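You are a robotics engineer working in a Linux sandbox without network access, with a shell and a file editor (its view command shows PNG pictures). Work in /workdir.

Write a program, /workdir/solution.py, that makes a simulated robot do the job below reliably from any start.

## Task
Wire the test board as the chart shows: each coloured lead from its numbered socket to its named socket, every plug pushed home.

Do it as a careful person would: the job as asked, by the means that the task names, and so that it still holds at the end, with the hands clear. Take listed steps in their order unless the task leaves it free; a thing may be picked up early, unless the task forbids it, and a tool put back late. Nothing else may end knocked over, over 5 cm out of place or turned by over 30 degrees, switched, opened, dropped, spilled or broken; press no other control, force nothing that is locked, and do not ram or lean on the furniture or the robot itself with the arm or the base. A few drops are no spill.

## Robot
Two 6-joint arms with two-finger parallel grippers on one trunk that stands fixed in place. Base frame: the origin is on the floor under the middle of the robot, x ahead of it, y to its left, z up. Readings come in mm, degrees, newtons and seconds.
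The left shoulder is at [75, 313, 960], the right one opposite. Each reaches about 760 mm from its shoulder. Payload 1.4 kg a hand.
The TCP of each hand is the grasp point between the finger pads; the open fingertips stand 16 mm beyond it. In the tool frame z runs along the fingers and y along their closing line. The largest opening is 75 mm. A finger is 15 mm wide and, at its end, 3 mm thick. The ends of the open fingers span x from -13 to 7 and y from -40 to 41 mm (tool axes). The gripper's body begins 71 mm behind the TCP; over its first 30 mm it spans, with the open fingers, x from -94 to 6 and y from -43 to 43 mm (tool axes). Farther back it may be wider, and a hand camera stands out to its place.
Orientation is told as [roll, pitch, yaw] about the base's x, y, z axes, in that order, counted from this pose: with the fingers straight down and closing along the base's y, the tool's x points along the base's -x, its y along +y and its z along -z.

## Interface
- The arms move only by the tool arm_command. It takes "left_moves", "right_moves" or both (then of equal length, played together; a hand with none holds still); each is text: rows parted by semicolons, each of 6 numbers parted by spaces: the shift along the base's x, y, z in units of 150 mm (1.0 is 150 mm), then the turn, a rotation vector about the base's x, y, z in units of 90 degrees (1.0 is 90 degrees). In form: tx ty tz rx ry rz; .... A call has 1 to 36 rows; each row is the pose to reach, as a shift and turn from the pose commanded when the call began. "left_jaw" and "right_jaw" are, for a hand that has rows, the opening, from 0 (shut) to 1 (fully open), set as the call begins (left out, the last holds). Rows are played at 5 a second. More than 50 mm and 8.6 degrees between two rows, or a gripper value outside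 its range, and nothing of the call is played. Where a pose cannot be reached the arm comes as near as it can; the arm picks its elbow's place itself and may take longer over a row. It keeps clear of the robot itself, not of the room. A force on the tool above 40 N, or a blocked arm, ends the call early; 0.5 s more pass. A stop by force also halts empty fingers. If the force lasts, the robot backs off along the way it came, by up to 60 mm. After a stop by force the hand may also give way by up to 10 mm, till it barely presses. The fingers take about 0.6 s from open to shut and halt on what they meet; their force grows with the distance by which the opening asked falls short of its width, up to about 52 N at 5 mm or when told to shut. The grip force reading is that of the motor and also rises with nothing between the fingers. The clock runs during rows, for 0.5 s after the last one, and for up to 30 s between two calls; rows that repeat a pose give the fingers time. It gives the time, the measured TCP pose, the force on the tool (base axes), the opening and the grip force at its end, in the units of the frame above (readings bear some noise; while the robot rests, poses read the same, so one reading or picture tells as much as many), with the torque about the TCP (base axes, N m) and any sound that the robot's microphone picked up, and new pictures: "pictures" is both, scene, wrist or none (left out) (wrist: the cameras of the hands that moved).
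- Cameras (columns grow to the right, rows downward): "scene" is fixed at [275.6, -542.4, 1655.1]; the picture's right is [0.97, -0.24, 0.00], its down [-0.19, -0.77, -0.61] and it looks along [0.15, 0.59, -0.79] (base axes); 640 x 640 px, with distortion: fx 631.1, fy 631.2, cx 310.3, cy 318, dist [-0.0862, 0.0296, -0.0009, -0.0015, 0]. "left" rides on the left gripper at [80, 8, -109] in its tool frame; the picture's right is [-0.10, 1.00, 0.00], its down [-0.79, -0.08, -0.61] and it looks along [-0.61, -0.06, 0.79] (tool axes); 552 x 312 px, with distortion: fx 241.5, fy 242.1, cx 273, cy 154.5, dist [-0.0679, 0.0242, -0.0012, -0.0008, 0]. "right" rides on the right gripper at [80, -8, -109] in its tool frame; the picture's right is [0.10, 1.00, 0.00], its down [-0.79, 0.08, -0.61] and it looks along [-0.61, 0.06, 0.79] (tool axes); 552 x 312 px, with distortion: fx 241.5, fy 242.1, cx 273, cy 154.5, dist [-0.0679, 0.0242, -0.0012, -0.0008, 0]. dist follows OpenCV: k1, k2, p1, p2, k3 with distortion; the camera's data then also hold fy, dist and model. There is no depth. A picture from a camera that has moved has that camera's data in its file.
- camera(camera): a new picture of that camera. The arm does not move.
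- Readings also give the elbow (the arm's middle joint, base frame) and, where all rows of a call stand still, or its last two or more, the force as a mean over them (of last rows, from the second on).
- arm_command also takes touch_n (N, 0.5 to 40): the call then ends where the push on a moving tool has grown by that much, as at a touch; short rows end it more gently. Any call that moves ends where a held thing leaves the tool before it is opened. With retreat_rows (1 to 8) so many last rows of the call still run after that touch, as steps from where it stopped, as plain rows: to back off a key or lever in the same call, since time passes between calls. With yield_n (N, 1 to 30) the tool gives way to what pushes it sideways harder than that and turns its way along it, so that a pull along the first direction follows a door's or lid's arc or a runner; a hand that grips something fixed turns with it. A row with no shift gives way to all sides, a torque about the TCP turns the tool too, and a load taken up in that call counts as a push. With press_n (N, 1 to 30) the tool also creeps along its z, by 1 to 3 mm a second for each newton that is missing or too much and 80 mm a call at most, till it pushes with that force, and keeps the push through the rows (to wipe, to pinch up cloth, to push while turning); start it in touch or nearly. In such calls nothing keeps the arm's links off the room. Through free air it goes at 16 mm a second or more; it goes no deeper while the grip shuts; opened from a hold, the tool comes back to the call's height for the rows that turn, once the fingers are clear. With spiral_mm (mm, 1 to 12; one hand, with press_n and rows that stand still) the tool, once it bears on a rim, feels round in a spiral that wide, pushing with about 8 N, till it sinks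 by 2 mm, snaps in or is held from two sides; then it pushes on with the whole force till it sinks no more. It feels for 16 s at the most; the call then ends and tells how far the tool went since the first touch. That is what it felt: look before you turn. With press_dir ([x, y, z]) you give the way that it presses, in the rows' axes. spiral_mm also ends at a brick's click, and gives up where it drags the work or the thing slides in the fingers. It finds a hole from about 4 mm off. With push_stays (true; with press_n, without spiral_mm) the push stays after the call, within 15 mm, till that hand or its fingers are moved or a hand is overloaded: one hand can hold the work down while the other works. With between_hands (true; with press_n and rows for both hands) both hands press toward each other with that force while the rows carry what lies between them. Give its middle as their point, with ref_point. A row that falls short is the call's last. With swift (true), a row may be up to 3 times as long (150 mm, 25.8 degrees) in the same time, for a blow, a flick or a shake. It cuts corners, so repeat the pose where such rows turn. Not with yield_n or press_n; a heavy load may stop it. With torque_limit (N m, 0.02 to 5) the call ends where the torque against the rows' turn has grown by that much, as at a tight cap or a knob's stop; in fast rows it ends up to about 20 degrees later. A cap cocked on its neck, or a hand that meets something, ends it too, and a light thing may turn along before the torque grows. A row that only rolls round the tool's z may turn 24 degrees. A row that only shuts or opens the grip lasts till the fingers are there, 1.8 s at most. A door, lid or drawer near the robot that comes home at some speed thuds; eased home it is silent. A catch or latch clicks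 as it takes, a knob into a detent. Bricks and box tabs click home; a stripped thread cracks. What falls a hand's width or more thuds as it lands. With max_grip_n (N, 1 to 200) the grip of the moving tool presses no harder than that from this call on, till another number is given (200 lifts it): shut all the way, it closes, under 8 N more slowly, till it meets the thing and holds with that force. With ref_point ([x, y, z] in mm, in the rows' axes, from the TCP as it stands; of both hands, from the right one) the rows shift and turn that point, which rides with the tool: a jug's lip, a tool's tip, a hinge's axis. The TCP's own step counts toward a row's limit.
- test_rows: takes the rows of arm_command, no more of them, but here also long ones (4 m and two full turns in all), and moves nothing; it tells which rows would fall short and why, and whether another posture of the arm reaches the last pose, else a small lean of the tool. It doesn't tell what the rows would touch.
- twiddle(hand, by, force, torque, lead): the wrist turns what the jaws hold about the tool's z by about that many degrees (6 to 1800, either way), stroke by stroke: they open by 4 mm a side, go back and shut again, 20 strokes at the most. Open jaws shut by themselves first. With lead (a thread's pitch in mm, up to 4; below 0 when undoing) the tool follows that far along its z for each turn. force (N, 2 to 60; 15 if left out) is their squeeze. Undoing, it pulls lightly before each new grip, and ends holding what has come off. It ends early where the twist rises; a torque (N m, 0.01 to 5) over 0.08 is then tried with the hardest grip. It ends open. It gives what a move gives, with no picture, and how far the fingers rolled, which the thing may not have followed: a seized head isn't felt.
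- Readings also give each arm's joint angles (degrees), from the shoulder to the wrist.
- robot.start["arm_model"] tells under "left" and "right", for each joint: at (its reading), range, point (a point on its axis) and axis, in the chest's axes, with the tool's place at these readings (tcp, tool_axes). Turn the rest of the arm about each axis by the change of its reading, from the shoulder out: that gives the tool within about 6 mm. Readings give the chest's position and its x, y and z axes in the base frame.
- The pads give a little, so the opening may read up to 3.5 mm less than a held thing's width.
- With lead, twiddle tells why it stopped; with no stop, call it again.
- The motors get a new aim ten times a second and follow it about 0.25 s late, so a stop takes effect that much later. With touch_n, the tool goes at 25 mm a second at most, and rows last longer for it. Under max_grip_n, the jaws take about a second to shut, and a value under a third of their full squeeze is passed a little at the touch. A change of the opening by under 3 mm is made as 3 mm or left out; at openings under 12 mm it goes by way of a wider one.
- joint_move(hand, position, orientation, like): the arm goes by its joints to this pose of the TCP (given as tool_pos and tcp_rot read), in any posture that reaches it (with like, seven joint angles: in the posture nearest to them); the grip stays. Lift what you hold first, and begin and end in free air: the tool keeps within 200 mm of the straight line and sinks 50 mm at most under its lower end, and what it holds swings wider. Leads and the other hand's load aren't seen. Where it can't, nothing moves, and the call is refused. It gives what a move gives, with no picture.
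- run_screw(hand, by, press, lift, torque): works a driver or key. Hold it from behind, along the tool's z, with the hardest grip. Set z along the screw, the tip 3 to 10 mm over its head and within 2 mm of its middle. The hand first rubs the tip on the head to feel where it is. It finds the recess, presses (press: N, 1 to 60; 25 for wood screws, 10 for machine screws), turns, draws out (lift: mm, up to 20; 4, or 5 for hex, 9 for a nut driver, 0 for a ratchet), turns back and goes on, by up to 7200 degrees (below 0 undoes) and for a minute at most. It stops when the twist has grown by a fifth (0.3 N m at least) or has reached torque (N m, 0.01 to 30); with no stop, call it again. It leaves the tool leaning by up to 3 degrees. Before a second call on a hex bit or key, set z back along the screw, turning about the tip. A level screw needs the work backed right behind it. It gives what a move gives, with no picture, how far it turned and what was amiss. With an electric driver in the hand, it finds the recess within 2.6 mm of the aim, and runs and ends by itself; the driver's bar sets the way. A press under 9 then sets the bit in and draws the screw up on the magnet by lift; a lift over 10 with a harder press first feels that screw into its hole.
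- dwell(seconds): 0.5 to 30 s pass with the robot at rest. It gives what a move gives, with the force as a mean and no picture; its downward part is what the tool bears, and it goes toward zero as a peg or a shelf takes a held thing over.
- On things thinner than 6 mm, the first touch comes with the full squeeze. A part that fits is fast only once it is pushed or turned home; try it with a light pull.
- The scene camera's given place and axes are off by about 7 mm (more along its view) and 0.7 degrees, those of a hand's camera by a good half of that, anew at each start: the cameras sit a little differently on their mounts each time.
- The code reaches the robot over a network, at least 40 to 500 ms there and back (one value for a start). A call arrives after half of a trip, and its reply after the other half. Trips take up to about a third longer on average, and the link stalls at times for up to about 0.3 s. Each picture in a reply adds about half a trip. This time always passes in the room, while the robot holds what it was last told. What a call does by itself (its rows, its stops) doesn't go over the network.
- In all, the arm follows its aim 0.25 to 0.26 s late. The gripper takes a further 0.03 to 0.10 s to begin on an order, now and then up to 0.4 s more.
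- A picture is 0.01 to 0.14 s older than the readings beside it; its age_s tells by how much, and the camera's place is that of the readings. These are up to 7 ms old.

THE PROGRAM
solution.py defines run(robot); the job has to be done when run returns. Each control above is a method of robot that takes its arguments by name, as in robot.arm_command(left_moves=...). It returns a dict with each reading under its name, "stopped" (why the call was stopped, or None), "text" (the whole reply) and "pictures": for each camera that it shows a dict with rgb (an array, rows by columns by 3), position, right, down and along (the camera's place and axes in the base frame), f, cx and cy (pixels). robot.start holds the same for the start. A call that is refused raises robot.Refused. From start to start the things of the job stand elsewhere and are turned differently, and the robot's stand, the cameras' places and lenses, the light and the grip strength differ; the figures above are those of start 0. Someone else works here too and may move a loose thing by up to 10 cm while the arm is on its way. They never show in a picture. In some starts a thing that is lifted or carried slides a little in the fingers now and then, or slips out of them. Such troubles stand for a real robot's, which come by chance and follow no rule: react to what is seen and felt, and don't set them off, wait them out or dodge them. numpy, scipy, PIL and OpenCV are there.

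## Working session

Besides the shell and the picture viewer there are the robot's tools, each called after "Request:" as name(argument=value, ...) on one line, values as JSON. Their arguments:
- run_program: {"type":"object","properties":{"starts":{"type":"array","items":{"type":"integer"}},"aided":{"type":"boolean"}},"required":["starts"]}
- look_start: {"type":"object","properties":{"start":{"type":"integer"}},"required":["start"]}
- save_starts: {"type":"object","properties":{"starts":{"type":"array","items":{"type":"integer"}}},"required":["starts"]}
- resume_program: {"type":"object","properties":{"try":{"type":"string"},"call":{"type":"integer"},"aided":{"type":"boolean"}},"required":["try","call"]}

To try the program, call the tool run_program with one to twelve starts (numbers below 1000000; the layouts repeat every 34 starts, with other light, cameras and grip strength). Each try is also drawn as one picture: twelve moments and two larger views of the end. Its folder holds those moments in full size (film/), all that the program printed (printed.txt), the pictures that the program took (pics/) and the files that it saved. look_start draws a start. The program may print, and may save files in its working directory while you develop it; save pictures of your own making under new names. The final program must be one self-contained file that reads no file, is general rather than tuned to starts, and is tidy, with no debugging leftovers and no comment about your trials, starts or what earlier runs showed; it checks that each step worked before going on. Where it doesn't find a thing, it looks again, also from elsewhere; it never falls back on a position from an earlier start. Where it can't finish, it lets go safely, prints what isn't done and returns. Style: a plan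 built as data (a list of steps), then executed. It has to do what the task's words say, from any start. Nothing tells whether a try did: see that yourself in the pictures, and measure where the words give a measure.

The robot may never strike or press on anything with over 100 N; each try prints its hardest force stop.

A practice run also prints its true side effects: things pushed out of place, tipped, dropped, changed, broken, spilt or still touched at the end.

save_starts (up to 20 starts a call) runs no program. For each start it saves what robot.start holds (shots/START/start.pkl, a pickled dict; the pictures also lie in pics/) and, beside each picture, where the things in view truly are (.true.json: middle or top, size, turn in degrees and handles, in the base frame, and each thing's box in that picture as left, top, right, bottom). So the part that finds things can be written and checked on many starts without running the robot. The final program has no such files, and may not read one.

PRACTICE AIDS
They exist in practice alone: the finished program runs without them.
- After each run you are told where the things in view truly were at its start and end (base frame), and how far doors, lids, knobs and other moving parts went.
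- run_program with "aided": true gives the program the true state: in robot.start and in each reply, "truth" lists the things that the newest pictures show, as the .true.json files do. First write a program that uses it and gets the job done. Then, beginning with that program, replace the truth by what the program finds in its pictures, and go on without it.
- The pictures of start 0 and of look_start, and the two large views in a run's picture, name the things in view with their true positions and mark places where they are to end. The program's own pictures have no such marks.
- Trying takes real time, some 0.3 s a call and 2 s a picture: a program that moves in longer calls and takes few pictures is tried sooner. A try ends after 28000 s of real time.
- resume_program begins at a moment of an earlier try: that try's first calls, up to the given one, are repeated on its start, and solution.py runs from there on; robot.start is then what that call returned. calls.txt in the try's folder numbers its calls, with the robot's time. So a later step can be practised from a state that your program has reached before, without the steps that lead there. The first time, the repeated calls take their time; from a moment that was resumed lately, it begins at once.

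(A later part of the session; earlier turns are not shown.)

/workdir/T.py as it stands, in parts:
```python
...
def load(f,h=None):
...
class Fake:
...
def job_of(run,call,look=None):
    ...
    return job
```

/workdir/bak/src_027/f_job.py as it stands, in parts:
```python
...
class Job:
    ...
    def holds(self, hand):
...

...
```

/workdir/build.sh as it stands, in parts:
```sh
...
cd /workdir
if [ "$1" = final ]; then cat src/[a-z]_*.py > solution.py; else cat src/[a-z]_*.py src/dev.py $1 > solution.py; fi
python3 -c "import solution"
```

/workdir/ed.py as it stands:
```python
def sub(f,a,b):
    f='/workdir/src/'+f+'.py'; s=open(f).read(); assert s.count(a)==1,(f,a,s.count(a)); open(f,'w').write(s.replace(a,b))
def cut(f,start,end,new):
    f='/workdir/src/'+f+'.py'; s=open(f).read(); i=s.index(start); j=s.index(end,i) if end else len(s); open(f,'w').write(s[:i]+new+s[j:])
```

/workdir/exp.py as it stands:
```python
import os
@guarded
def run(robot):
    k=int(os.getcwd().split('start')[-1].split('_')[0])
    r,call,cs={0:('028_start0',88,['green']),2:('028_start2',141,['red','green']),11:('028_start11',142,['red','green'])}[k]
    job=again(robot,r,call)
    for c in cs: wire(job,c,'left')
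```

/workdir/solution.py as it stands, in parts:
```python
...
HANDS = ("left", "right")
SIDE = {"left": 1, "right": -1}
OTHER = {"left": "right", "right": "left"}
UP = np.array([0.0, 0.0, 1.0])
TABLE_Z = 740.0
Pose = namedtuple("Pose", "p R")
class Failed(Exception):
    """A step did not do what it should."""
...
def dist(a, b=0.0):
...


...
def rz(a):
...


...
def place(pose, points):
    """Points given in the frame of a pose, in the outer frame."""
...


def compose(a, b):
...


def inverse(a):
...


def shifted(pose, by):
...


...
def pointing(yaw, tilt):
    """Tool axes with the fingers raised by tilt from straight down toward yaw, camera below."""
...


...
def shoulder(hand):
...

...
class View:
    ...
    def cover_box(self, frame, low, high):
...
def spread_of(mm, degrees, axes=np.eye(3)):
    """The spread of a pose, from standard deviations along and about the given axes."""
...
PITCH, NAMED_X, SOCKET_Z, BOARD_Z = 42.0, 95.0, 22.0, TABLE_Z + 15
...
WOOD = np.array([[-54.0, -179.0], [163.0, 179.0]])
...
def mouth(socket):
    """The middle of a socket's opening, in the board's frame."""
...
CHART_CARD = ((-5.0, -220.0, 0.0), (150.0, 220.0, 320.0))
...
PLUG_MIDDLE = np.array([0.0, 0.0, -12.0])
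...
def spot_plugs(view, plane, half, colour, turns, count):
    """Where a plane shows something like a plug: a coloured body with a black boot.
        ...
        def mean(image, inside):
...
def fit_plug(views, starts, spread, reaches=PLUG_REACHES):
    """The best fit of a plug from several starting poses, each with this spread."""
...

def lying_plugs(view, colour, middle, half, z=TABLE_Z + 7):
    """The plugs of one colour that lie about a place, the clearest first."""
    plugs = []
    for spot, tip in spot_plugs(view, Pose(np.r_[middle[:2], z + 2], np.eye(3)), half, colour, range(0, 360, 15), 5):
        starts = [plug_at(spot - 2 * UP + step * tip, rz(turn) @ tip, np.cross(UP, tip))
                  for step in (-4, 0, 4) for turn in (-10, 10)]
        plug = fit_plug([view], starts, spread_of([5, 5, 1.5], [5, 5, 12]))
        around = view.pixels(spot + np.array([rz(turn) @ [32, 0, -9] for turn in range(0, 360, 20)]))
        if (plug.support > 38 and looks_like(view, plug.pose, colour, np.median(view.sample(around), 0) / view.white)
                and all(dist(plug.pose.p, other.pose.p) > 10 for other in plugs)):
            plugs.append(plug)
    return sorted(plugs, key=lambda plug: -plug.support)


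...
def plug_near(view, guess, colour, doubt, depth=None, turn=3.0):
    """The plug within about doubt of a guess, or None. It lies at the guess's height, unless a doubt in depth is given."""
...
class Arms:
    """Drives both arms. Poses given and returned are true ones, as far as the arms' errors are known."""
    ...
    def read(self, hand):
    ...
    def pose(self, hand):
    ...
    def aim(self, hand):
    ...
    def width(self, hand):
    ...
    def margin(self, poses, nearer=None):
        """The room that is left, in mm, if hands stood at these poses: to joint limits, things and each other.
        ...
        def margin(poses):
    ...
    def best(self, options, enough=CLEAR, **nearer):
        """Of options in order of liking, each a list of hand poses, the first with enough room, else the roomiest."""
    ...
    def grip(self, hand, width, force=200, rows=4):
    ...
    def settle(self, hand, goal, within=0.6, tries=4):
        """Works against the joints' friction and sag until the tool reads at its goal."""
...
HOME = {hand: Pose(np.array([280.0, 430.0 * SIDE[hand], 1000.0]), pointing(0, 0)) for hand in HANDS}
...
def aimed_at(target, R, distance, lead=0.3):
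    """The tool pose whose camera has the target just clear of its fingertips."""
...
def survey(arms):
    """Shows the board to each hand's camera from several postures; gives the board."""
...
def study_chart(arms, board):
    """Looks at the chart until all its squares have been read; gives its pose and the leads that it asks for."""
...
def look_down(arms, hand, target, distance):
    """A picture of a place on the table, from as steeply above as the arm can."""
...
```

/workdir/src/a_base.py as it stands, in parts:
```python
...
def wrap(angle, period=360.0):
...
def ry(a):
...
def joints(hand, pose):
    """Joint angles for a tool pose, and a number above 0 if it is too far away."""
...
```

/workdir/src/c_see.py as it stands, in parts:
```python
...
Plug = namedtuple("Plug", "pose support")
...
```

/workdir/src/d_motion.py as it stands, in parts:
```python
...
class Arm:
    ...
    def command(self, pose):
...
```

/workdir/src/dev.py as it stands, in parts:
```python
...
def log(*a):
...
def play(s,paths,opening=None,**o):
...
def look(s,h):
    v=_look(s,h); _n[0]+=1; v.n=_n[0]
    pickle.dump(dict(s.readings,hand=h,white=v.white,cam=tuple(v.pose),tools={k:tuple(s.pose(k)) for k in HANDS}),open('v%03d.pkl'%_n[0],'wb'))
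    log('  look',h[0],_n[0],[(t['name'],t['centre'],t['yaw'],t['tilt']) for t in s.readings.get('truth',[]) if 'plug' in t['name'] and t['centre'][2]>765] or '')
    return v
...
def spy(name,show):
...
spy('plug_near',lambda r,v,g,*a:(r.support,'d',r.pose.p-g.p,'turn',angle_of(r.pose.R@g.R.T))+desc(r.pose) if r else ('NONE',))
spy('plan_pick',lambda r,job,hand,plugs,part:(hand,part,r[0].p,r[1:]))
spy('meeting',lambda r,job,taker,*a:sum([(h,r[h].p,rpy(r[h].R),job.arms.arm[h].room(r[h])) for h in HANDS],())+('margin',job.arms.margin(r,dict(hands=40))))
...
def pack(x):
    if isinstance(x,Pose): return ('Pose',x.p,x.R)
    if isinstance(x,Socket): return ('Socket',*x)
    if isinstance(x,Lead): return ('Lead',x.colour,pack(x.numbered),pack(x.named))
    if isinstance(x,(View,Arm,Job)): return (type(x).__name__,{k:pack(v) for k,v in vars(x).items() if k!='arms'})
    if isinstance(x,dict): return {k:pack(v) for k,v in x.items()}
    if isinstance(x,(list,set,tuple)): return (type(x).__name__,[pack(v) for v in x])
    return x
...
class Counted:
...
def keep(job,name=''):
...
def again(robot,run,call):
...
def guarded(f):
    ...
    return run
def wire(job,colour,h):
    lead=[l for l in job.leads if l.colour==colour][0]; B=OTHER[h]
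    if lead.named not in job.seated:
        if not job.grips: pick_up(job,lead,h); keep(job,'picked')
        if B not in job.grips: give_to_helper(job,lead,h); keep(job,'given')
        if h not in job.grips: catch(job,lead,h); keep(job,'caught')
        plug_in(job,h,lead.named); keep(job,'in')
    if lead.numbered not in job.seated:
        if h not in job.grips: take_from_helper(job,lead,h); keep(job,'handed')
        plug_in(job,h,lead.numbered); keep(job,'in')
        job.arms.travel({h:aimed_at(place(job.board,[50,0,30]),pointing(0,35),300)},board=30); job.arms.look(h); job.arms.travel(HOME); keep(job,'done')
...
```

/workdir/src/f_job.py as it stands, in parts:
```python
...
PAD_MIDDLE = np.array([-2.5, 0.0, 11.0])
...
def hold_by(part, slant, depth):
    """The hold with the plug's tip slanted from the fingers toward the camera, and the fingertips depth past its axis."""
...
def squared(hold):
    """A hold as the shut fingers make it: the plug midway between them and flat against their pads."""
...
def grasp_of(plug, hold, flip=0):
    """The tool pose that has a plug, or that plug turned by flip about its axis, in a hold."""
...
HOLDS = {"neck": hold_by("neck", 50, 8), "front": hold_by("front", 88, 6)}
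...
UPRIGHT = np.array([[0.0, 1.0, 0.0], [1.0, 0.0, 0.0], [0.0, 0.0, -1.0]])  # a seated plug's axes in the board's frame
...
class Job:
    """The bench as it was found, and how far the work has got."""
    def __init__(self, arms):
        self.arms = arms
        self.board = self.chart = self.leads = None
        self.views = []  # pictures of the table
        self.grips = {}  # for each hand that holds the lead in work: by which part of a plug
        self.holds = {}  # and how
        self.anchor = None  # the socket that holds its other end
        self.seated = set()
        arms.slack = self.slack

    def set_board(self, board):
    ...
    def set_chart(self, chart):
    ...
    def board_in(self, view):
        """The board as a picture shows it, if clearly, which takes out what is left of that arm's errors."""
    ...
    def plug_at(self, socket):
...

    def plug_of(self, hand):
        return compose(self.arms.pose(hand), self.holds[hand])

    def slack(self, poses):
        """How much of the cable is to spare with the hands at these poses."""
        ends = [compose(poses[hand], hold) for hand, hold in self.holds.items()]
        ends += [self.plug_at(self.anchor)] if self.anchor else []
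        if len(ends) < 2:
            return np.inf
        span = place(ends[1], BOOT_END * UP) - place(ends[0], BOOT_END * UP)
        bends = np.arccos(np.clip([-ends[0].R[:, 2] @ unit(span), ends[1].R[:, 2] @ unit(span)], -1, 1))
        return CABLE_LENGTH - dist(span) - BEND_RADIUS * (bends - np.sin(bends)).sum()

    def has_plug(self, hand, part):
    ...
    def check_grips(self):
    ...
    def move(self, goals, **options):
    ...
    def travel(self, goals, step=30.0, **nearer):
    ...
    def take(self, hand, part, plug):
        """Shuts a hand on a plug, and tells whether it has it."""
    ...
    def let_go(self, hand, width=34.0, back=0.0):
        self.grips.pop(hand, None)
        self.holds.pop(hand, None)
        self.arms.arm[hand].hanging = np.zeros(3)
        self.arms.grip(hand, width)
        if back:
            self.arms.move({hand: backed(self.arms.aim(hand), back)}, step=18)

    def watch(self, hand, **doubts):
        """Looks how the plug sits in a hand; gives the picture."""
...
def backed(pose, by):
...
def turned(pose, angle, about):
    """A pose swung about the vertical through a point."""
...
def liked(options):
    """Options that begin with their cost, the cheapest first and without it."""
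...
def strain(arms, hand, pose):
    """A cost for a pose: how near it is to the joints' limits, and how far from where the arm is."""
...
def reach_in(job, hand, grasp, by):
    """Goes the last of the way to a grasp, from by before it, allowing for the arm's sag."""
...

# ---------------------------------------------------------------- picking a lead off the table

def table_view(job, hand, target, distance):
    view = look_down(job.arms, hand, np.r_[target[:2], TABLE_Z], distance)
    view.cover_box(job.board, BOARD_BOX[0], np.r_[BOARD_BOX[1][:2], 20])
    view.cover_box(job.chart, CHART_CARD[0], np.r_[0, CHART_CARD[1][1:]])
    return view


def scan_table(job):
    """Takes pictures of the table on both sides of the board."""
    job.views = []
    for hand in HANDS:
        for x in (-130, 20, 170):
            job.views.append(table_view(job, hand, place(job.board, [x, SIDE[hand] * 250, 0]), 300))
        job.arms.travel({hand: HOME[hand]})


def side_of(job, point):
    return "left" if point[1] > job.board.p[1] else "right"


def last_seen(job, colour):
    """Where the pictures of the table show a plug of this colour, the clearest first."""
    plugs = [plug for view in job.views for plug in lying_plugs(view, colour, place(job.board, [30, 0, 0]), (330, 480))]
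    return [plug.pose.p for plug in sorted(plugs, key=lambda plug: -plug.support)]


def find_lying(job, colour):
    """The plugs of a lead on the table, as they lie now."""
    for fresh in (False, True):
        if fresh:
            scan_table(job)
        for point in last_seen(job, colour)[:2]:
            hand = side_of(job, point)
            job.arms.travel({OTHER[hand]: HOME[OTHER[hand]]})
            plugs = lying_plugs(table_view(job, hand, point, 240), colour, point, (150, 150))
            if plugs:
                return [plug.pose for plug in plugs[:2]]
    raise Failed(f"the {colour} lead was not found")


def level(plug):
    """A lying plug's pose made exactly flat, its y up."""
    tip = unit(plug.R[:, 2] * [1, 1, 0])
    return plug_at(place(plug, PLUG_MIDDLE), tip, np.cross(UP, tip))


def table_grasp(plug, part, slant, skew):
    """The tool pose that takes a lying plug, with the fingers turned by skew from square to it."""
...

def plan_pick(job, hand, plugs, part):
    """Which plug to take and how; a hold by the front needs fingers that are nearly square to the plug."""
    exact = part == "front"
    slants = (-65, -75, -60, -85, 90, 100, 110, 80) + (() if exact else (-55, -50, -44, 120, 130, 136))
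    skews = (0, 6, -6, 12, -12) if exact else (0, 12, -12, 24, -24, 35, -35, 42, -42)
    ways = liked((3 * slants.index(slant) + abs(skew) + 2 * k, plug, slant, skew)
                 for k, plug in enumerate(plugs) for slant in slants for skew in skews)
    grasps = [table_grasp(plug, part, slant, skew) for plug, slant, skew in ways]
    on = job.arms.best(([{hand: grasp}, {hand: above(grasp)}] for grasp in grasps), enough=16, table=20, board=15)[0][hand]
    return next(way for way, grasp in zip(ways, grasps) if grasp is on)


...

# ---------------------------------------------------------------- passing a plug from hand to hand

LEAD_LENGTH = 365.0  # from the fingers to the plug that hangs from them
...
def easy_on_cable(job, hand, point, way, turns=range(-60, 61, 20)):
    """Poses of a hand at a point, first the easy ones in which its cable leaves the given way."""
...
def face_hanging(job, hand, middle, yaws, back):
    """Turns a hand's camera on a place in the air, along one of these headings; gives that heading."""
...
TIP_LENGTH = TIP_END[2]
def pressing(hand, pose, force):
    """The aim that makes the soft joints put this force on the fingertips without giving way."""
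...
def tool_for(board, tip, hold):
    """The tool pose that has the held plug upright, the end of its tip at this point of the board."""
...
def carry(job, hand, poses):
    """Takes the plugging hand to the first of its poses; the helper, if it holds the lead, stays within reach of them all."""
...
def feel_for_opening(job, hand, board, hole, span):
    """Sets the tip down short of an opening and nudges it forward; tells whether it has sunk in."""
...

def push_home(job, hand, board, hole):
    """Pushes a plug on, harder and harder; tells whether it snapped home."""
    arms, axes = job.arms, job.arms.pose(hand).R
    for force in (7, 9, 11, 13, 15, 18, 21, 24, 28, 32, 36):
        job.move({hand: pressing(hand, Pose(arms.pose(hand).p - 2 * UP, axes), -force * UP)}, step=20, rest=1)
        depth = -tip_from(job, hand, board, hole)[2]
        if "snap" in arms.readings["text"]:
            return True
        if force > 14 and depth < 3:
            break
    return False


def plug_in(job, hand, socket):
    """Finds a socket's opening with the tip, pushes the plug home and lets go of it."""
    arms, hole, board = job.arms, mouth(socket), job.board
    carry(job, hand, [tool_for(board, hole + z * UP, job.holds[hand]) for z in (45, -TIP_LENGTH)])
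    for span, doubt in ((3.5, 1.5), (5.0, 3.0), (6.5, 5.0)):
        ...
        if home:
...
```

View /workdir/v/m1.png

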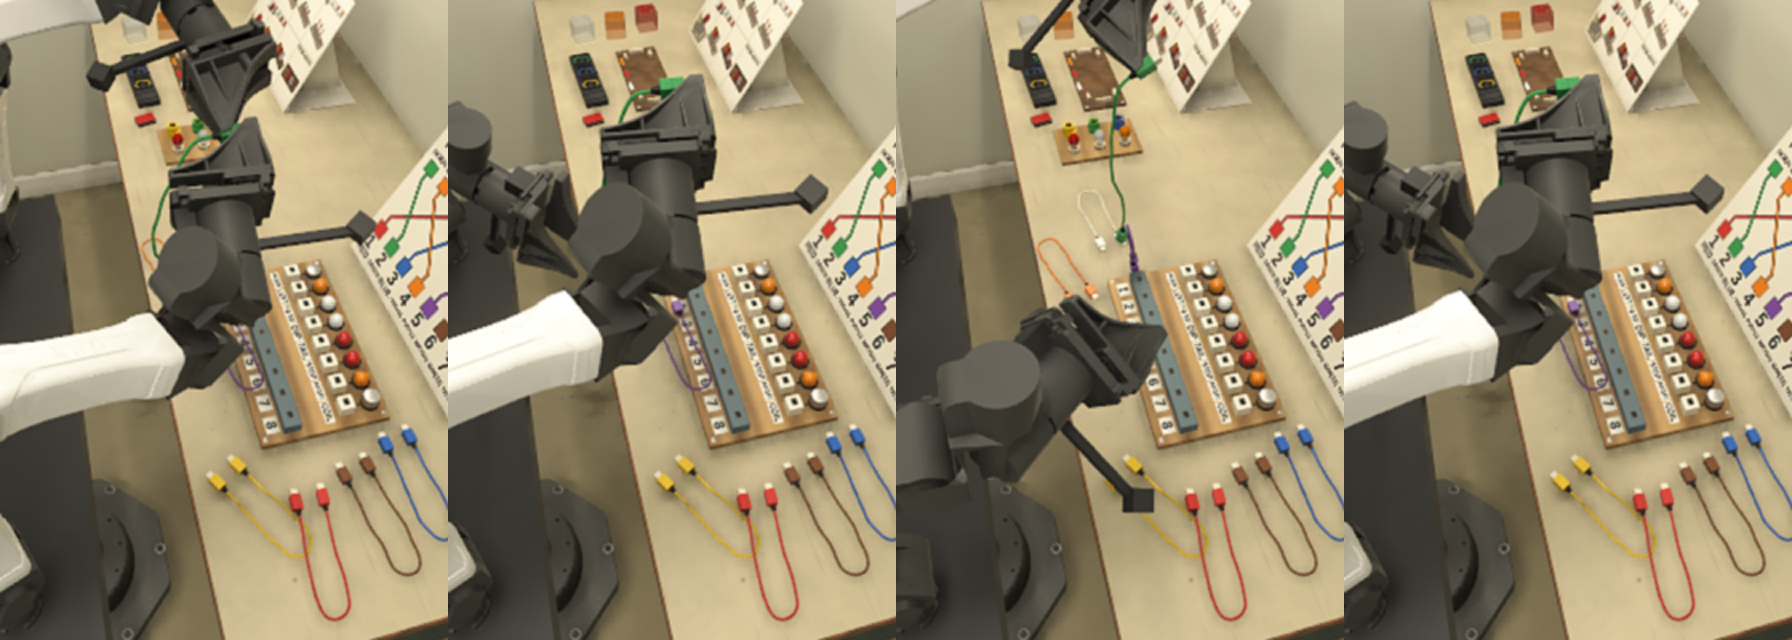

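```bash
cd /workdir; cat > e1.py <<'E'
from ed import *
# ---- job state
sub('f_job','''        self.anchor = None  # the socket that holds its other end
        self.seated = set()
''','''        self.lead = None  # the lead in work
        self.seated = set()
''')
sub('f_job','''    def plug_of(self, hand):''','''    def ends_in(self, lead):
        return [socket for socket in (lead.named, lead.numbered) if socket in self.seated]

    def over_board(self, point, margin=0.0):
        x, y, _ = place(inverse(self.board), point)
        return WOOD[0, 0] - margin < x < WOOD[1, 0] + margin and abs(y) < WOOD[1, 1] + margin

    def plug_of(self, hand):''')
sub('f_job','''        ends += [self.plug_at(self.anchor)] if self.anchor else []
''','''        ends += [self.plug_at(socket) for socket in self.ends_in(self.lead)] if ends else []
''')
# ---- finding and picking
cut('f_job','def table_view(','def level(plug)','''def table_view(job, hand, target, distance):
    view = look_down(job.arms, hand, np.r_[target[:2], TABLE_Z], distance)
    view.cover_box(job.chart, CHART_CARD[0], np.r_[0, CHART_CARD[1][1:]])
    return view


def scan_table(job, places):
    """Takes pictures of places beside the board's middle, on both sides."""
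    job.views = []
    for hand in HANDS:
        for x, y in places:
            job.views.append(table_view(job, hand, place(job.board, [x, SIDE[hand] * y, 0]), 300))
        job.arms.travel({hand: HOME[hand]})


def nearer_hand(job, point):
    return "left" if point[1] > job.board.p[1] / 2 else "right"


def plugs_about(job, view, colour, middle, half, on_board):
    """The plugs of one colour that lie about a place: on the table, and if asked for, on the board."""
    plugs = [plug for plug in lying_plugs(view, colour, middle, half, TABLE_Z)
             if not job.over_board(place(plug.pose, PLUG_MIDDLE), -5)]
    for z in (BOARD_Z, BOARD_Z + SOCKET_Z) if on_board else ():
        plugs += [plug for plug in lying_plugs(view, colour, middle, half, z, rough=True) if job.over_board(plug.pose.p, 20)]
    return sorted(plugs, key=lambda plug: -plug.support)


def find_lying(job, colour):
    """The plugs of a lead, as they lie now; looks all over the table and the board if they aren't where they were."""
    for places in (None, BESIDE_BOARD + ON_BOARD, FARTHER_OFF):
        if places:
            scan_table(job, places)
        seen = [plug for view in job.views for plug in plugs_about(job, view, colour, place(job.board, [30, 0, 0]), (330, 480), places)]
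        for point in [plug.pose.p for plug in sorted(seen, key=lambda plug: -plug.support)[:2]]:
            hand = nearer_hand(job, point)
            job.arms.travel({OTHER[hand]: HOME[OTHER[hand]]})
            view = table_view(job, hand, point, 240)
            plugs = plugs_about(job, view, colour, point, (150, 150), False) or plugs_about(job, view, colour, point, (150, 150), True)
            if plugs:
                return [plug.pose for plug in plugs[:2]]
    raise Failed("it was not found")


''')
sub('f_job','''# ---------------------------------------------------------------- picking a lead off the table
''','''# ---------------------------------------------------------------- picking a lead off the table

BESIDE_BOARD = [(-130, 250), (20, 250), (170, 250)]
ON_BOARD = [(70, 80), (-90, 80)]
FARTHER_OFF = [(-130, 380), (40, 380), (200, 330), (110, 140), (0, 0), (-130, 140)]

''')
sub('c_see','''def lying_plugs(view, colour, middle, half, z=TABLE_Z + 7):
    """The plugs of one colour that lie about a place, the clearest first."""
    plugs = []
    for spot, tip in spot_plugs(view, Pose(np.r_[middle[:2], z + 2], np.eye(3)), half, colour, range(0, 360, 15), 5):
        starts = [plug_at(spot - 2 * UP + step * tip, rz(turn) @ tip, np.cross(UP, tip))
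                  for step in (-4, 0, 4) for turn in (-10, 10)]
        plug = fit_plug([view], starts, spread_of([5, 5, 1.5], [5, 5, 12]))
''','''def lying_plugs(view, colour, middle, half, z, rough=False):
    """The plugs of one colour that lie about a place on ground of height z, the clearest first."""
    plugs = []
    for spot, tip in spot_plugs(view, Pose(np.r_[middle[:2], z + 9], np.eye(3)), half, colour, range(0, 360, 15), 5):
        starts = [plug_at(spot - 2 * UP + step * tip, rz(turn) @ tip, np.cross(UP, tip))
                  for step in (-4, 0, 4) for turn in (-10, 10)]
        plug = fit_plug([view], starts, spread_of([6, 6, 6], 15) if rough else spread_of([5, 5, 1.5], [5, 5, 12]))
''')
cut('f_job','def plan_pick(','# ---------------------------------------------------------------- passing a plug','''def leeway(job, plug):
    """How much nearer than usual the fingers come to things at a lying plug."""
    return dict(table=20, board=70 if job.over_board(plug.p, 25) else 20, stand=10)


def plan_pick(job, hand, plugs, part):
    """Which plug to take and how, or None; a hold by the front needs fingers that are nearly square to the plug."""
    exact = part == "front"
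    slants = (-65, -75, -60, -85, 90, 100, 110, 80) + (() if exact else (-55, -50, -44, 120, 130, 136))
    skews = (0, 6, -6, 12, -12) if exact else (0, 12, -12, 24, -24, 35, -35, 42, -42)
    ways = liked((3 * slants.index(slant) + abs(skew) + 2 * k + 30 * job.over_board(plug.p, 25), plug, slant, skew)
                 for k, plug in enumerate(plugs) for slant in slants for skew in skews)
    most, choice = 0.0, None
    for way in ways:
        grasp = table_grasp(way[0], part, *way[1:])
        room = min(job.arms.margin({hand: pose}, leeway(job, way[0])) for pose in (grasp, above(grasp)))
        if room > most:
            most, choice = room, way
        if most > 16:
            break
    return choice


def above(grasp):
    return shifted(backed(grasp, 35), 20 * UP)


def grip_lying(job, hand, colour, part, plug, slant, skew):
    """Takes a plug where it lies."""
    arms = job.arms
    arms.grip(hand, 30.0 + abs(skew) / 3, rows=1)
    arms.travel({hand: above(table_grasp(plug, part, slant, skew))}, **leeway(job, plug))
    for doubt in (7, 2):
        closer = plug_near(arms.look(hand), plug, colour, doubt, 5.0 * job.over_board(plug.p, 5))
        if not closer:
            raise Failed("it is not where it was seen")
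        plug = closer.pose
        grasp = table_grasp(plug, part, slant, skew)
        if doubt > 2:
            job.move({hand: shifted(grasp, 18 * UP)}, step=20, rest=3)
    arms.settle(hand, shifted(grasp, 18 * UP), 1.0, 1)
    reach_in(job, hand, grasp, 18)
    if not job.take(hand, part, turned(plug, skew, place(grasp, PAD_MIDDLE))):
        raise Failed("its plug was missed")


def bring_nearer(job, hand, colour, plugs):
    """Moves a plug to where the hand can take it squarely; gives the plugs as they lie then."""
    arms, way = job.arms, plan_pick(job, hand, plugs, "rear")
    if not way:
        raise Failed("it is out of reach")
    grip_lying(job, hand, colour, "rear", *way)
    start, plug = arms.aim(hand), job.plug_of(hand)
    options = []
    for x, y, turn in itertools.product((-20, 20, -60), (260, 300), range(-60, 61, 15)):
        laid = Pose(place(job.board, [x, SIDE[hand] * y, -8]), rz(turn) @ plug.R)
        options.append((abs(turn) + strain(arms, hand, table_grasp(laid, "front", -65, 0)), grasp_of(laid, job.holds[hand])))
    goal = arms.best(([{hand: pose}] for pose, in liked(options)), enough=16, table=20, board=15)[0][hand]
    job.move({hand: shifted(start, 40 * UP)}, step=15)
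    job.travel({hand: shifted(goal, 40 * UP)}, step=20, board=30)
    job.move({hand: shifted(goal, 2 * UP)}, step=12, rest=1)
    job.let_go(hand, back=50)
    return [plug.pose for plug in plugs_about(job, table_view(job, hand, goal.p, 240), colour, goal.p, (150, 150), False)[:2]]


def hoist(job, hand):
    """Lifts a lead straight up, and shakes off any other that has caught on it."""
    arms, start = job.arms, job.arms.aim(hand)
    job.move({hand: shifted(start, 60 * UP)}, step=12)
    for z, nearest in ((1000.0, 260.0), (1260.0, 380.0)):
        tops = [start.p + share * (shoulder(hand) - start.p) for share in (0, 0.1, 0.2, -0.2, 0.3, -0.4)]
        tops = [np.array([max(x, nearest), y, z]) for x, y, _ in tops]
        job.travel(*arms.best([{hand: pose}] for top in tops for pose in easy_on_cable(job, hand, top, -UP)[:3]), step=25, board=30)
    strokes = [(0, 0, 25), (0, 0, -22)] * 3 + [(0, 20, 20), (0, -20, -18)] * 2 + [(0, 0, 0)] * 3
    arms.play({hand: [shifted(arms.aim(hand), stroke) for stroke in strokes]}, swift=True)
    job.check_grips()
    arms.arm[hand].hanging = -LEAD_LENGTH * UP


def pick_up(job, lead, plugging):
    """Takes a lead by one plug: the helper by its front, or the plugging hand as it can."""
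    plugs = find_lying(job, lead.colour)
    near = plugging if job.over_board(plugs[0].p, 25) else nearer_hand(job, plugs[0].p)
    parts = {plugging: "rear", OTHER[plugging]: "front"}
    for hand in (near, OTHER[near]):
        way = plan_pick(job, hand, plugs, parts[hand])
        if way:
            break
    else:
        hand = nearer_hand(job, plugs[0].p)
        way = plan_pick(job, hand, bring_nearer(job, hand, lead.colour, plugs), parts[hand])
        if not way:
            raise Failed("it could not be brought within reach")
    job.arms.travel({OTHER[hand]: HOME[OTHER[hand]]})
    grip_lying(job, hand, lead.colour, parts[hand], *way)
    hoist(job, hand)


def put_down(job, hand):
    """Lays what a hand holds of a lead on the table, or on the board if its other end is plugged in."""
    arms, s, anchors = job.arms, SIDE[hand], job.ends_in(job.lead)
    job.grips.pop(hand, None)
    if anchors:
        stops = [place(job.board, [-70, mouth(anchors[0])[1] + s * 40, 110])]
    else:
        stops = [np.r_[max(job.board.p[0], 400), job.board.p[1] + s * y, z] for y, z in ((340, 1160), (290, 950), (240, 810))]
    for count, stop in enumerate(stops):
        arms.arm[hand].hanging = -LEAD_LENGTH * UP * (count == 0 and not anchors)
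        arms.travel(*arms.best([{hand: pose}] for pose in easy_on_cable(job, hand, stop, [0, s, -1])), step=25)
    job.let_go(hand, back=60)


''')
# ---- plugging
cut('f_job','def push_home(','def plug_in(','''def push_home(job, hand):
    """Pushes a plug on, deeper and harder while keeping it from jamming sideways; tells whether it snapped home."""
    arms, start, deeper, force = job.arms, job.arms.pose(hand), 2.0, 7.0
    while deeper < 18 and force < 38:
        job.move({hand: pressing(hand, shifted(start, -deeper * UP), -force * UP)}, step=20, rest=2)
        if "snap" in arms.readings["text"]:
            job.move({hand: pressing(hand, shifted(start, -7 * UP), -2 * UP)}, step=20, rest=1)
            return True
        sideways = np.clip(np.dot(arms.readings[hand + "_contact_force"], job.board.R[:, 0]), -6, 6)
        deeper, force = deeper + 1.6 + 0.2 * sideways, force + 2.4 - 0.3 * sideways
    job.move({hand: shifted(start, -2 * UP)}, step=20)
    return False


def clear_socket(job, hand, board, hole):
    """Sweeps any cable off a socket with the plug's tip."""
    for start, end in (((-13, 0), (13, 0)), ((0, -14), (0, 14))):
        low, high = ([tool_for(board, hole + [*at, z], job.holds[hand]) for at in (start, end)] for z in (1.5, 12))
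        job.move({hand: high[0]}, step=15)
        job.arms.settle(hand, low[0], 0.7, 2)
        job.move({hand: shifted(job.arms.aim(hand), low[1].p - low[0].p)}, step=6, rest=1)
        job.move({hand: high[1]}, step=15)


''')
s=open('src/f_job.py').read()
s=s[:s.index('def plug_in(')]+'''def plug_in(job, lead, hand):
    """Finds the lead's next socket with the tip, pushes the plug home and lets go of it."""
    socket = lead.numbered if lead.named in job.seated else lead.named
    arms, hole, board = job.arms, mouth(socket), job.board
    carry(job, hand, [tool_for(board, hole + z * UP, job.holds[hand]) for z in (45, -TIP_LENGTH)])
    for span, doubt in ((3.5, 1.5), (5.0, 3.0), (6.5, 5.0)):
        job.move({hand: tool_for(board, hole + 15 * UP, job.holds[hand])}, step=12, rest=2)
        board = job.board_in(job.watch(hand, across=1.0, along=3.0, slant=doubt))
        if feel_for_opening(job, hand, board, hole, span) and push_home(job, hand):
            job.seated.add(socket)
            job.let_go(hand, 28.0, back=80)
            return check_socket(job, hand, lead, socket)
        job.move({hand: shifted(arms.pose(hand), 14 * UP)}, step=8)
        clear_socket(job, hand, board, hole)
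    raise Failed("its plug did not go home")


# ---------------------------------------------------------------- plugs that are in

def seen_in(job, view, colour, socket):
    """The plug that a picture shows in a socket, and how far it stands above home; None if it shows none."""
    board = job.board_in(view)
    home = compose(board, Pose(mouth(socket), UPRIGHT))
    plug = plug_near(view, home, colour, 3.0, 0.5, 2.0)
    return plug and (plug.pose, place(inverse(board), plug.pose.p)[2] - SOCKET_Z)


def check_socket(job, hand, lead, socket):
    seen_in(job, job.arms.look(hand), lead.colour, socket)


def grip_seated(job, lead, hand, socket):
    arms, plug = job.arms, job.plug_at(socket)
    arms.grip(hand, 28.0, rows=1)
    grasp = grasp_of(plug, HOLDS["neck"])
    arms.travel({hand: backed(grasp, 90)}, board=30, stand=25)
    job.move({hand: backed(grasp, 40)}, step=20, rest=3)
    seen = seen_in(job, arms.look(hand), lead.colour, socket)
    if not seen:
        job.seated.discard(socket)
        raise Failed("its plug is no longer in its socket")
    reach_in(job, hand, grasp_of(seen[0], HOLDS["neck"]), 40)
    if not job.take(hand, "neck", seen[0]):
        raise Failed("its plug was missed")


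def pull_out(job, lead, hand):
    """Takes a lead that is in at one end only out again, to begin anew with it."""
    arms, socket = job.arms, job.ends_in(lead)[0]
    arms.travel({OTHER[hand]: HOME[OTHER[hand]]})
    grip_seated(job, lead, hand, socket)
    start = arms.pose(hand)
    for higher, force in zip(np.arange(2, 22, 2), np.arange(3, 33, 3)):
        job.move({hand: pressing(hand, shifted(start, higher * UP), force * UP)}, step=15, rest=2)
        if dist(arms.pose(hand).p, start.p) > 16 + force:
            break
    job.seated.discard(socket)
    job.move({hand: shifted(start, 30 * UP)}, step=20)
    hoist(job, hand)
'''
open('src/f_job.py','w').write(s)
open('src/g_plan.py','w').write('''

# ---------------------------------------------------------------- the plan

# A step is due when so many ends of its lead are plugged in, and just these hands hold it.
Step = namedtuple("Step", "action lead hand ends holders")

FAILURES_PER_LEAD = 9


def plugging_hand(job, lead):
    """The hand that reaches a lead's sockets better."""
    def cost(hand):
        poses = [tool_for(job.board, mouth(socket) + z * UP, HOLDS["neck"]) for socket in (lead.named, lead.numbered) for z in (-10, 45)]
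        return np.mean([abs(pose.p[1] - shoulder(hand)[1]) for pose in poses]) + 20 * max(15 - job.arms.arm[hand].room(*poses), 0)

    return min(HANDS, key=cost)


def make_plan(job):
    """The steps for all leads, from the ends of the board toward its middle."""
    plan = []
    for lead in sorted(job.leads, key=lambda lead: -abs(mouth(lead.named)[1]) - abs(mouth(lead.numbered)[1])):
        hand = plugging_hand(job, lead)
        helper = OTHER[hand]
        plan += [Step(pick_up, lead, hand, 0, set()),
                 Step(give_to_helper, lead, hand, 0, {hand}),
                 Step(catch, lead, hand, 0, {helper}),
                 Step(plug_in, lead, hand, 0, {hand, helper}),
                 Step(take_from_helper, lead, hand, 1, {helper}),
                 Step(plug_in, lead, hand, 1, {hand}),
                 Step(pull_out, lead, hand, 1, set())]
    return plan


def regroup(job, plugging, let_all_go):
    """After a failure: backs the hands off, and frees those that have no good hold."""
    arms = job.arms
    for hand in (plugging, OTHER[plugging]):
        if hand in job.grips and (let_all_go or not job.has_plug(hand, job.grips[hand])):
            if arms.width(hand) > 1.5 and OTHER[hand] not in job.grips:
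                try:
                    put_down(job, hand)
                except Failed:
                    pass
            job.let_go(hand)
        elif hand not in job.grips:
            job.let_go(hand)
    for hand in HANDS:
        if hand not in job.grips:
            withdraw(job, hand)


def withdraw(job, hand):
    """Takes an empty hand home, first back out of any tight place."""
    arms = job.arms
    for _ in range(4):
        here = arms.aim(hand)
        if arms.margin({hand: here}) > 15:
            break
        ways = [shifted(backed(here, back), up * UP) for back, up in ((40, 0), (30, 25), (0, 40), (15, -30))]
        arms.move({hand: max(ways, key=lambda pose: arms.margin({hand: pose}))}, step=15)
    try:
        arms.travel({hand: HOME[hand]})
    except Failed:
        pass


def execute(job, plan):
    """Runs whichever step is due first, until none is."""
    failures = {lead: [] for lead in job.leads}
    while True:
        step = next((step for step in plan if len(failures[step.lead]) < FAILURES_PER_LEAD
                     and (step.ends, step.holders) == (len(job.ends_in(step.lead)), set(job.grips))), None)
        if step is None:
            return
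        job.lead = step.lead
        try:
            step.action(job, step.lead, step.hand)
        except Failed as reason:
            print(f"{step.lead.colour} lead: {reason}")
            failed = failures[step.lead]
            failed.append(step)
            regroup(job, step.hand, failed[-2:] == [step, step] or len(failed) == FAILURES_PER_LEAD)


def run(robot):
    job = Job(Arms(robot))
    job.set_board(survey(job.arms))
    chart, job.leads = study_chart(job.arms, job.board)
    job.set_chart(chart)
    scan_table(job, BESIDE_BOARD)
    execute(job, make_plan(job))
    for hand in HANDS:
        withdraw(job, hand)
    for lead in job.leads:
        if len(job.ends_in(lead)) < 2:
            print(f"not done: the {lead.colour} lead")
''')
# ---- dev
s=open('src/dev.py').read()
s=s[:s.index('def wire(')]+'''def stepped(name):
    f=globals()[name]
    def g(job,lead,hand):
        keep(job,'%s %s %s'%(name,lead.colour,hand))
        try: return f(job,lead,hand)
        except Failed as e:
            import traceback; log('STEPFAIL',name,lead.colour,e,[x.name for x in traceback.extract_tb(e.__traceback__)[1:]]); raise
    globals()[name]=g
for n in 'pick_up give_to_helper catch plug_in take_from_helper pull_out'.split(): stepped(n)
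spy('seen_in',lambda r,job,v,c,s:(c,tuple(s),r and r[1]))
spy('put_down',lambda r,job,h:(h,))
spy('clear_socket',lambda r,*a:())
spy('fit_board',lambda r,v,g,*a:(r[1],'d',r[0].p-g.p) if a==(2.0,) else ('[]',))
_run=run
def finish(job):
    for h in HANDS: withdraw(job,h)
    log('END',[(l.colour,len(job.ends_in(l))) for l in job.leads],'t',job.arms.readings['t'],time.strftime('%H:%M:%S'))
def overview(job):
    h='left' if job.board.p[1]>0 else 'right'
    job.arms.travel({h:aimed_at(place(job.board,[50,0,30]),pointing(0,25),300)},board=30); job.arms.look(h); job.arms.travel(HOME)
_execute=execute
def execute(job,plan):
    _execute(job,plan); keep(job,'end'); finish(job); overview(job)
def resume(robot,run,call):
    job=again(robot,run,call); execute(job,make_plan(job))
run=guarded(lambda robot:_run(Counted(robot)))
'''
s=s.replace("spy('plan_pick',lambda r,job,hand,plugs,part:(hand,part,r[0].p,r[1:]))","spy('plan_pick',lambda r,job,hand,plugs,part:(hand,part)+((r[0].p,r[1:]) if r else ('NONE',)))")
s=s.replace("for t in s.readings.get('truth',[]) if 'plug' in t['name'] and t['centre'][2]>765]","for t in s.readings.get('truth',[]) if 'plug' in t['name'] and t['centre'][2]>765 and abs(t['centre'][2]-788.4)>1]")
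s=s.replace("if isinstance(x,Socket): return ('Socket',*x)","if isinstance(x,Socket): return ('Socket',*x)")
open('src/dev.py','w').write(s)
E
python3 e1.py; cat build.sh; echo > exp.py; ./build.sh exp.py; python3 -m pyflakes solution.py 2>/dev/null | head; python3 -c "
import numpy as np; b=np.load('boards.npy'); print([(i,int(x[0]),int(x[1])) for i,x in enumerate(b[:34])])"
```

```text
#!/bin/bash
# build.sh [experiment.py]: dev build; build.sh final: final build
cd /workdir
if [ "$1" = final ]; then cat src/[a-z]_*.py > solution.py; else cat src/[a-z]_*.py src/dev.py $1 > solution.py; fi
python3 -c "import solution"
[(0, 484, 52), (1, 404, 94), (2, 398, 56), (3, 408, 110), (4, 340, 176), (5, 428, 78), (6, 470, 32), (7, 424, 126), (8, 370, 14), (9, 366, -2), (10, 496, 16), (11, 366, 62), (12, 476, 128), (13, 420, 38), (14, 484, 170), (15, 446, 2), (16, 412, -28), (17, 420, -50), (18, 420, -18), (19, 370, 72), (20, 480, 56), (21, 426, 100), (22, 490, 18), (23, 424, -34), (24, 394, 124), (25, 474, 14), (26, 364, 164), (27, 464, 128), (28, 436, 112), (29, 376, 104), (30, 378, 90), (31, 378, 102), (32, 412, 44), (33, 426, -10)]
```

```bash
cd /workdir; cat > dry.py <<'E'
# kinematic dry run of the mid-air and plugging steps on all boards
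exec(open('T.py').read())
import traceback
B=np.load('boards.npy'); J0=job_of('028_start0',88)
G=globals()
def read(s,h): return s.sent[h] if hasattr(s,'sent') else HOME[h]
Arms.read=read
LOW=[]
def play(s,paths,opening=None,**o):
    for h,p in paths.items():
        if min(s.arm[h].room(x) for x in p)<0: raise Failed('row out of reach %s %s'%(h,joints(h,p[-1])[0]))
        s.sent[h]=s.arm[h].command(p[-1])
        if opening and h in opening: s.readings[h+'_gripper_width']=opening[h] or 15.2
    s.readings['text']='snap'; s.t+=len(p)/5+.8
    return True
Arms.play=play; Arms.look=lambda s,h:None; Arms.settle=lambda s,h,g,*a:s.move({h:g})
Job.watch=lambda s,h,**k:None; Job.board_in=lambda s,v:s.board
G['plug_near']=lambda v,g,*a:Plug(g,50)
def find_hanging(job,hand,colour,guess,sure,half,yaw):
    m=place(guess,PLUG_MIDDLE); y=face_hanging(job,hand,m,yaw+SIDE[hand]*np.array([40,-40,28,-28,55,-55]),55+half)
    face_hanging(job,hand,m,[yaw+t for t in (0,10,-10,20,-20,35,-35) if abs(wrap(yaw+t-y))>24],60); return guess,6
def feel_for_opening(job,hand,board,hole,span):
    job.move({hand:tool_for(board,hole-3*UP,job.holds[hand])}); p=pressing(hand,shifted(job.arms.aim(hand),-10*UP),-28*UP)
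    LOW.append((round(job.arms.arm[hand].room(p)),round(job.arms.margin({hand:p},dict(board=200,table=200))))); return True
check_socket=lambda *a:None
rng=np.random.default_rng(1)
for k in [int(a) for a in sys.argv[1:]]:
    out=[]; t0=time.process_time()
    for lead in J0.leads:
        a=Arms(Fake({'left_gripper_width':30,'right_gripper_width':30,'left_contact_force':[0,0,0],'right_contact_force':[0,0,0]})); a.t=0
        for h in HANDS: a.arm[h].offset=rng.normal(0,1,6)*[.5,.5,.5,3,3,3]; a.sent[h]=a.arm[h].command(HOME[h])
        job=Job(a); job.set_board(Pose(np.r_[B[k][:2]+[-6,7],755],np.eye(3))); job.set_chart(Pose(place(job.board,[235,0,-15]),ry(30))); job.lead=lead
        h=plugging_hand(job,lead); o=OTHER[h]; LOW.clear()
        job.grips[o]='front'; job.holds[o]=squared(compose(hold_by('front',-65,4.5),Pose(np.zeros(3),rz(180)))) if rng.random()<.5 else HOLDS['front']; a.readings[o+'_gripper_width']=15
        try:
            for f in (catch,plug_in,take_from_helper,plug_in): f(job,lead,h)
            a.travel(HOME); out.append('%s%s%s'%(lead.colour[:2],h[0].upper(),'' if np.min(LOW)>0 else LOW))
        except Failed as e: out.append('%s%s FAIL %s %s'%(lead.colour[:2],h[0].upper(),e,[x.name for x in traceback.extract_tb(e.__traceback__)[1:]]))
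    print(k,B[k][:2],' '.join(out),'%.0fs'%(time.process_time()-t0),flush=True)
E
(timeout 500 python3 dry.py 4 10 14 17 9 > d1.txt 2>&1 &) ; timeout 500 python3 dry.py 0 12 16 26 22 > d2.txt 2>&1; sleep 20; cat d1.txt d2.txt | cut -c1-700
```

```text
4 [340. 176.] reL FAIL row out of reach left [-16.  -50.8 173.9   9.5  78.  -10.6] ['plug_in', 'let_go', 'move', 'play'] grL FAIL row out of reach left [  6.5 -53.2 174.4  10.5  94.9   4.3] ['plug_in', 'let_go', 'move', 'play'] blL orL puL brL whL yeL 14s
10 [496.  16.] reL grL blL orL puR brR whR yeR 13s
14 [484. 170.] reL grL blL orL puL[(70, -2), (41, 58)] brL whL yeL 12s
17 [420. -50.] reL grL blR orL puR brR whR yeR 12s
9 [366.  -2.] reL grL blL orL puR brR whR yeR 17s
0 [484.  52.] reL grL blL orL puL brR[(71, -2), (65, 51)] whR yeR 19s
12 [476. 128.] reL grL blL orL puL brL whL yeL 20s
16 [412. -28.] reL grL blL orL puR brR whR yeR 14s
26 [364. 164.] reL FAIL row out of reach right [17.7 70.9 27.4 93.7 24.7 60.4] ['take_from_helper', 'hand_over', 'let_go', 'move', 'play'] grL blL orL puL brL whL yeL 12s
22 [490.  18.] reL[(70, -1), (42, 58)] grL blL orL[(71, -2), (61, 53)] puR brR whR yeR[(69, -3), (47, 57)] 11s
```

```bash
cd /workdir; cat > e1.py <<'E'
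from ed import *
sub('f_job','''        if back:
            self.arms.move({hand: backed(self.arms.aim(hand), back)}, step=18)
''','''        ways = [shifted(backed(self.arms.aim(hand), back * share), up * UP) for share in (1, 0.75, 0.5) for up in (0, 20, 40)]
        ways = [pose for pose in ways if back and self.arms.arm[hand].room(pose) > 2]
        if ways:
            self.arms.move({hand: ways[0]}, step=18)
''')
E
python3 e1.py; ./build.sh exp.py
```

```text
(no output)
```

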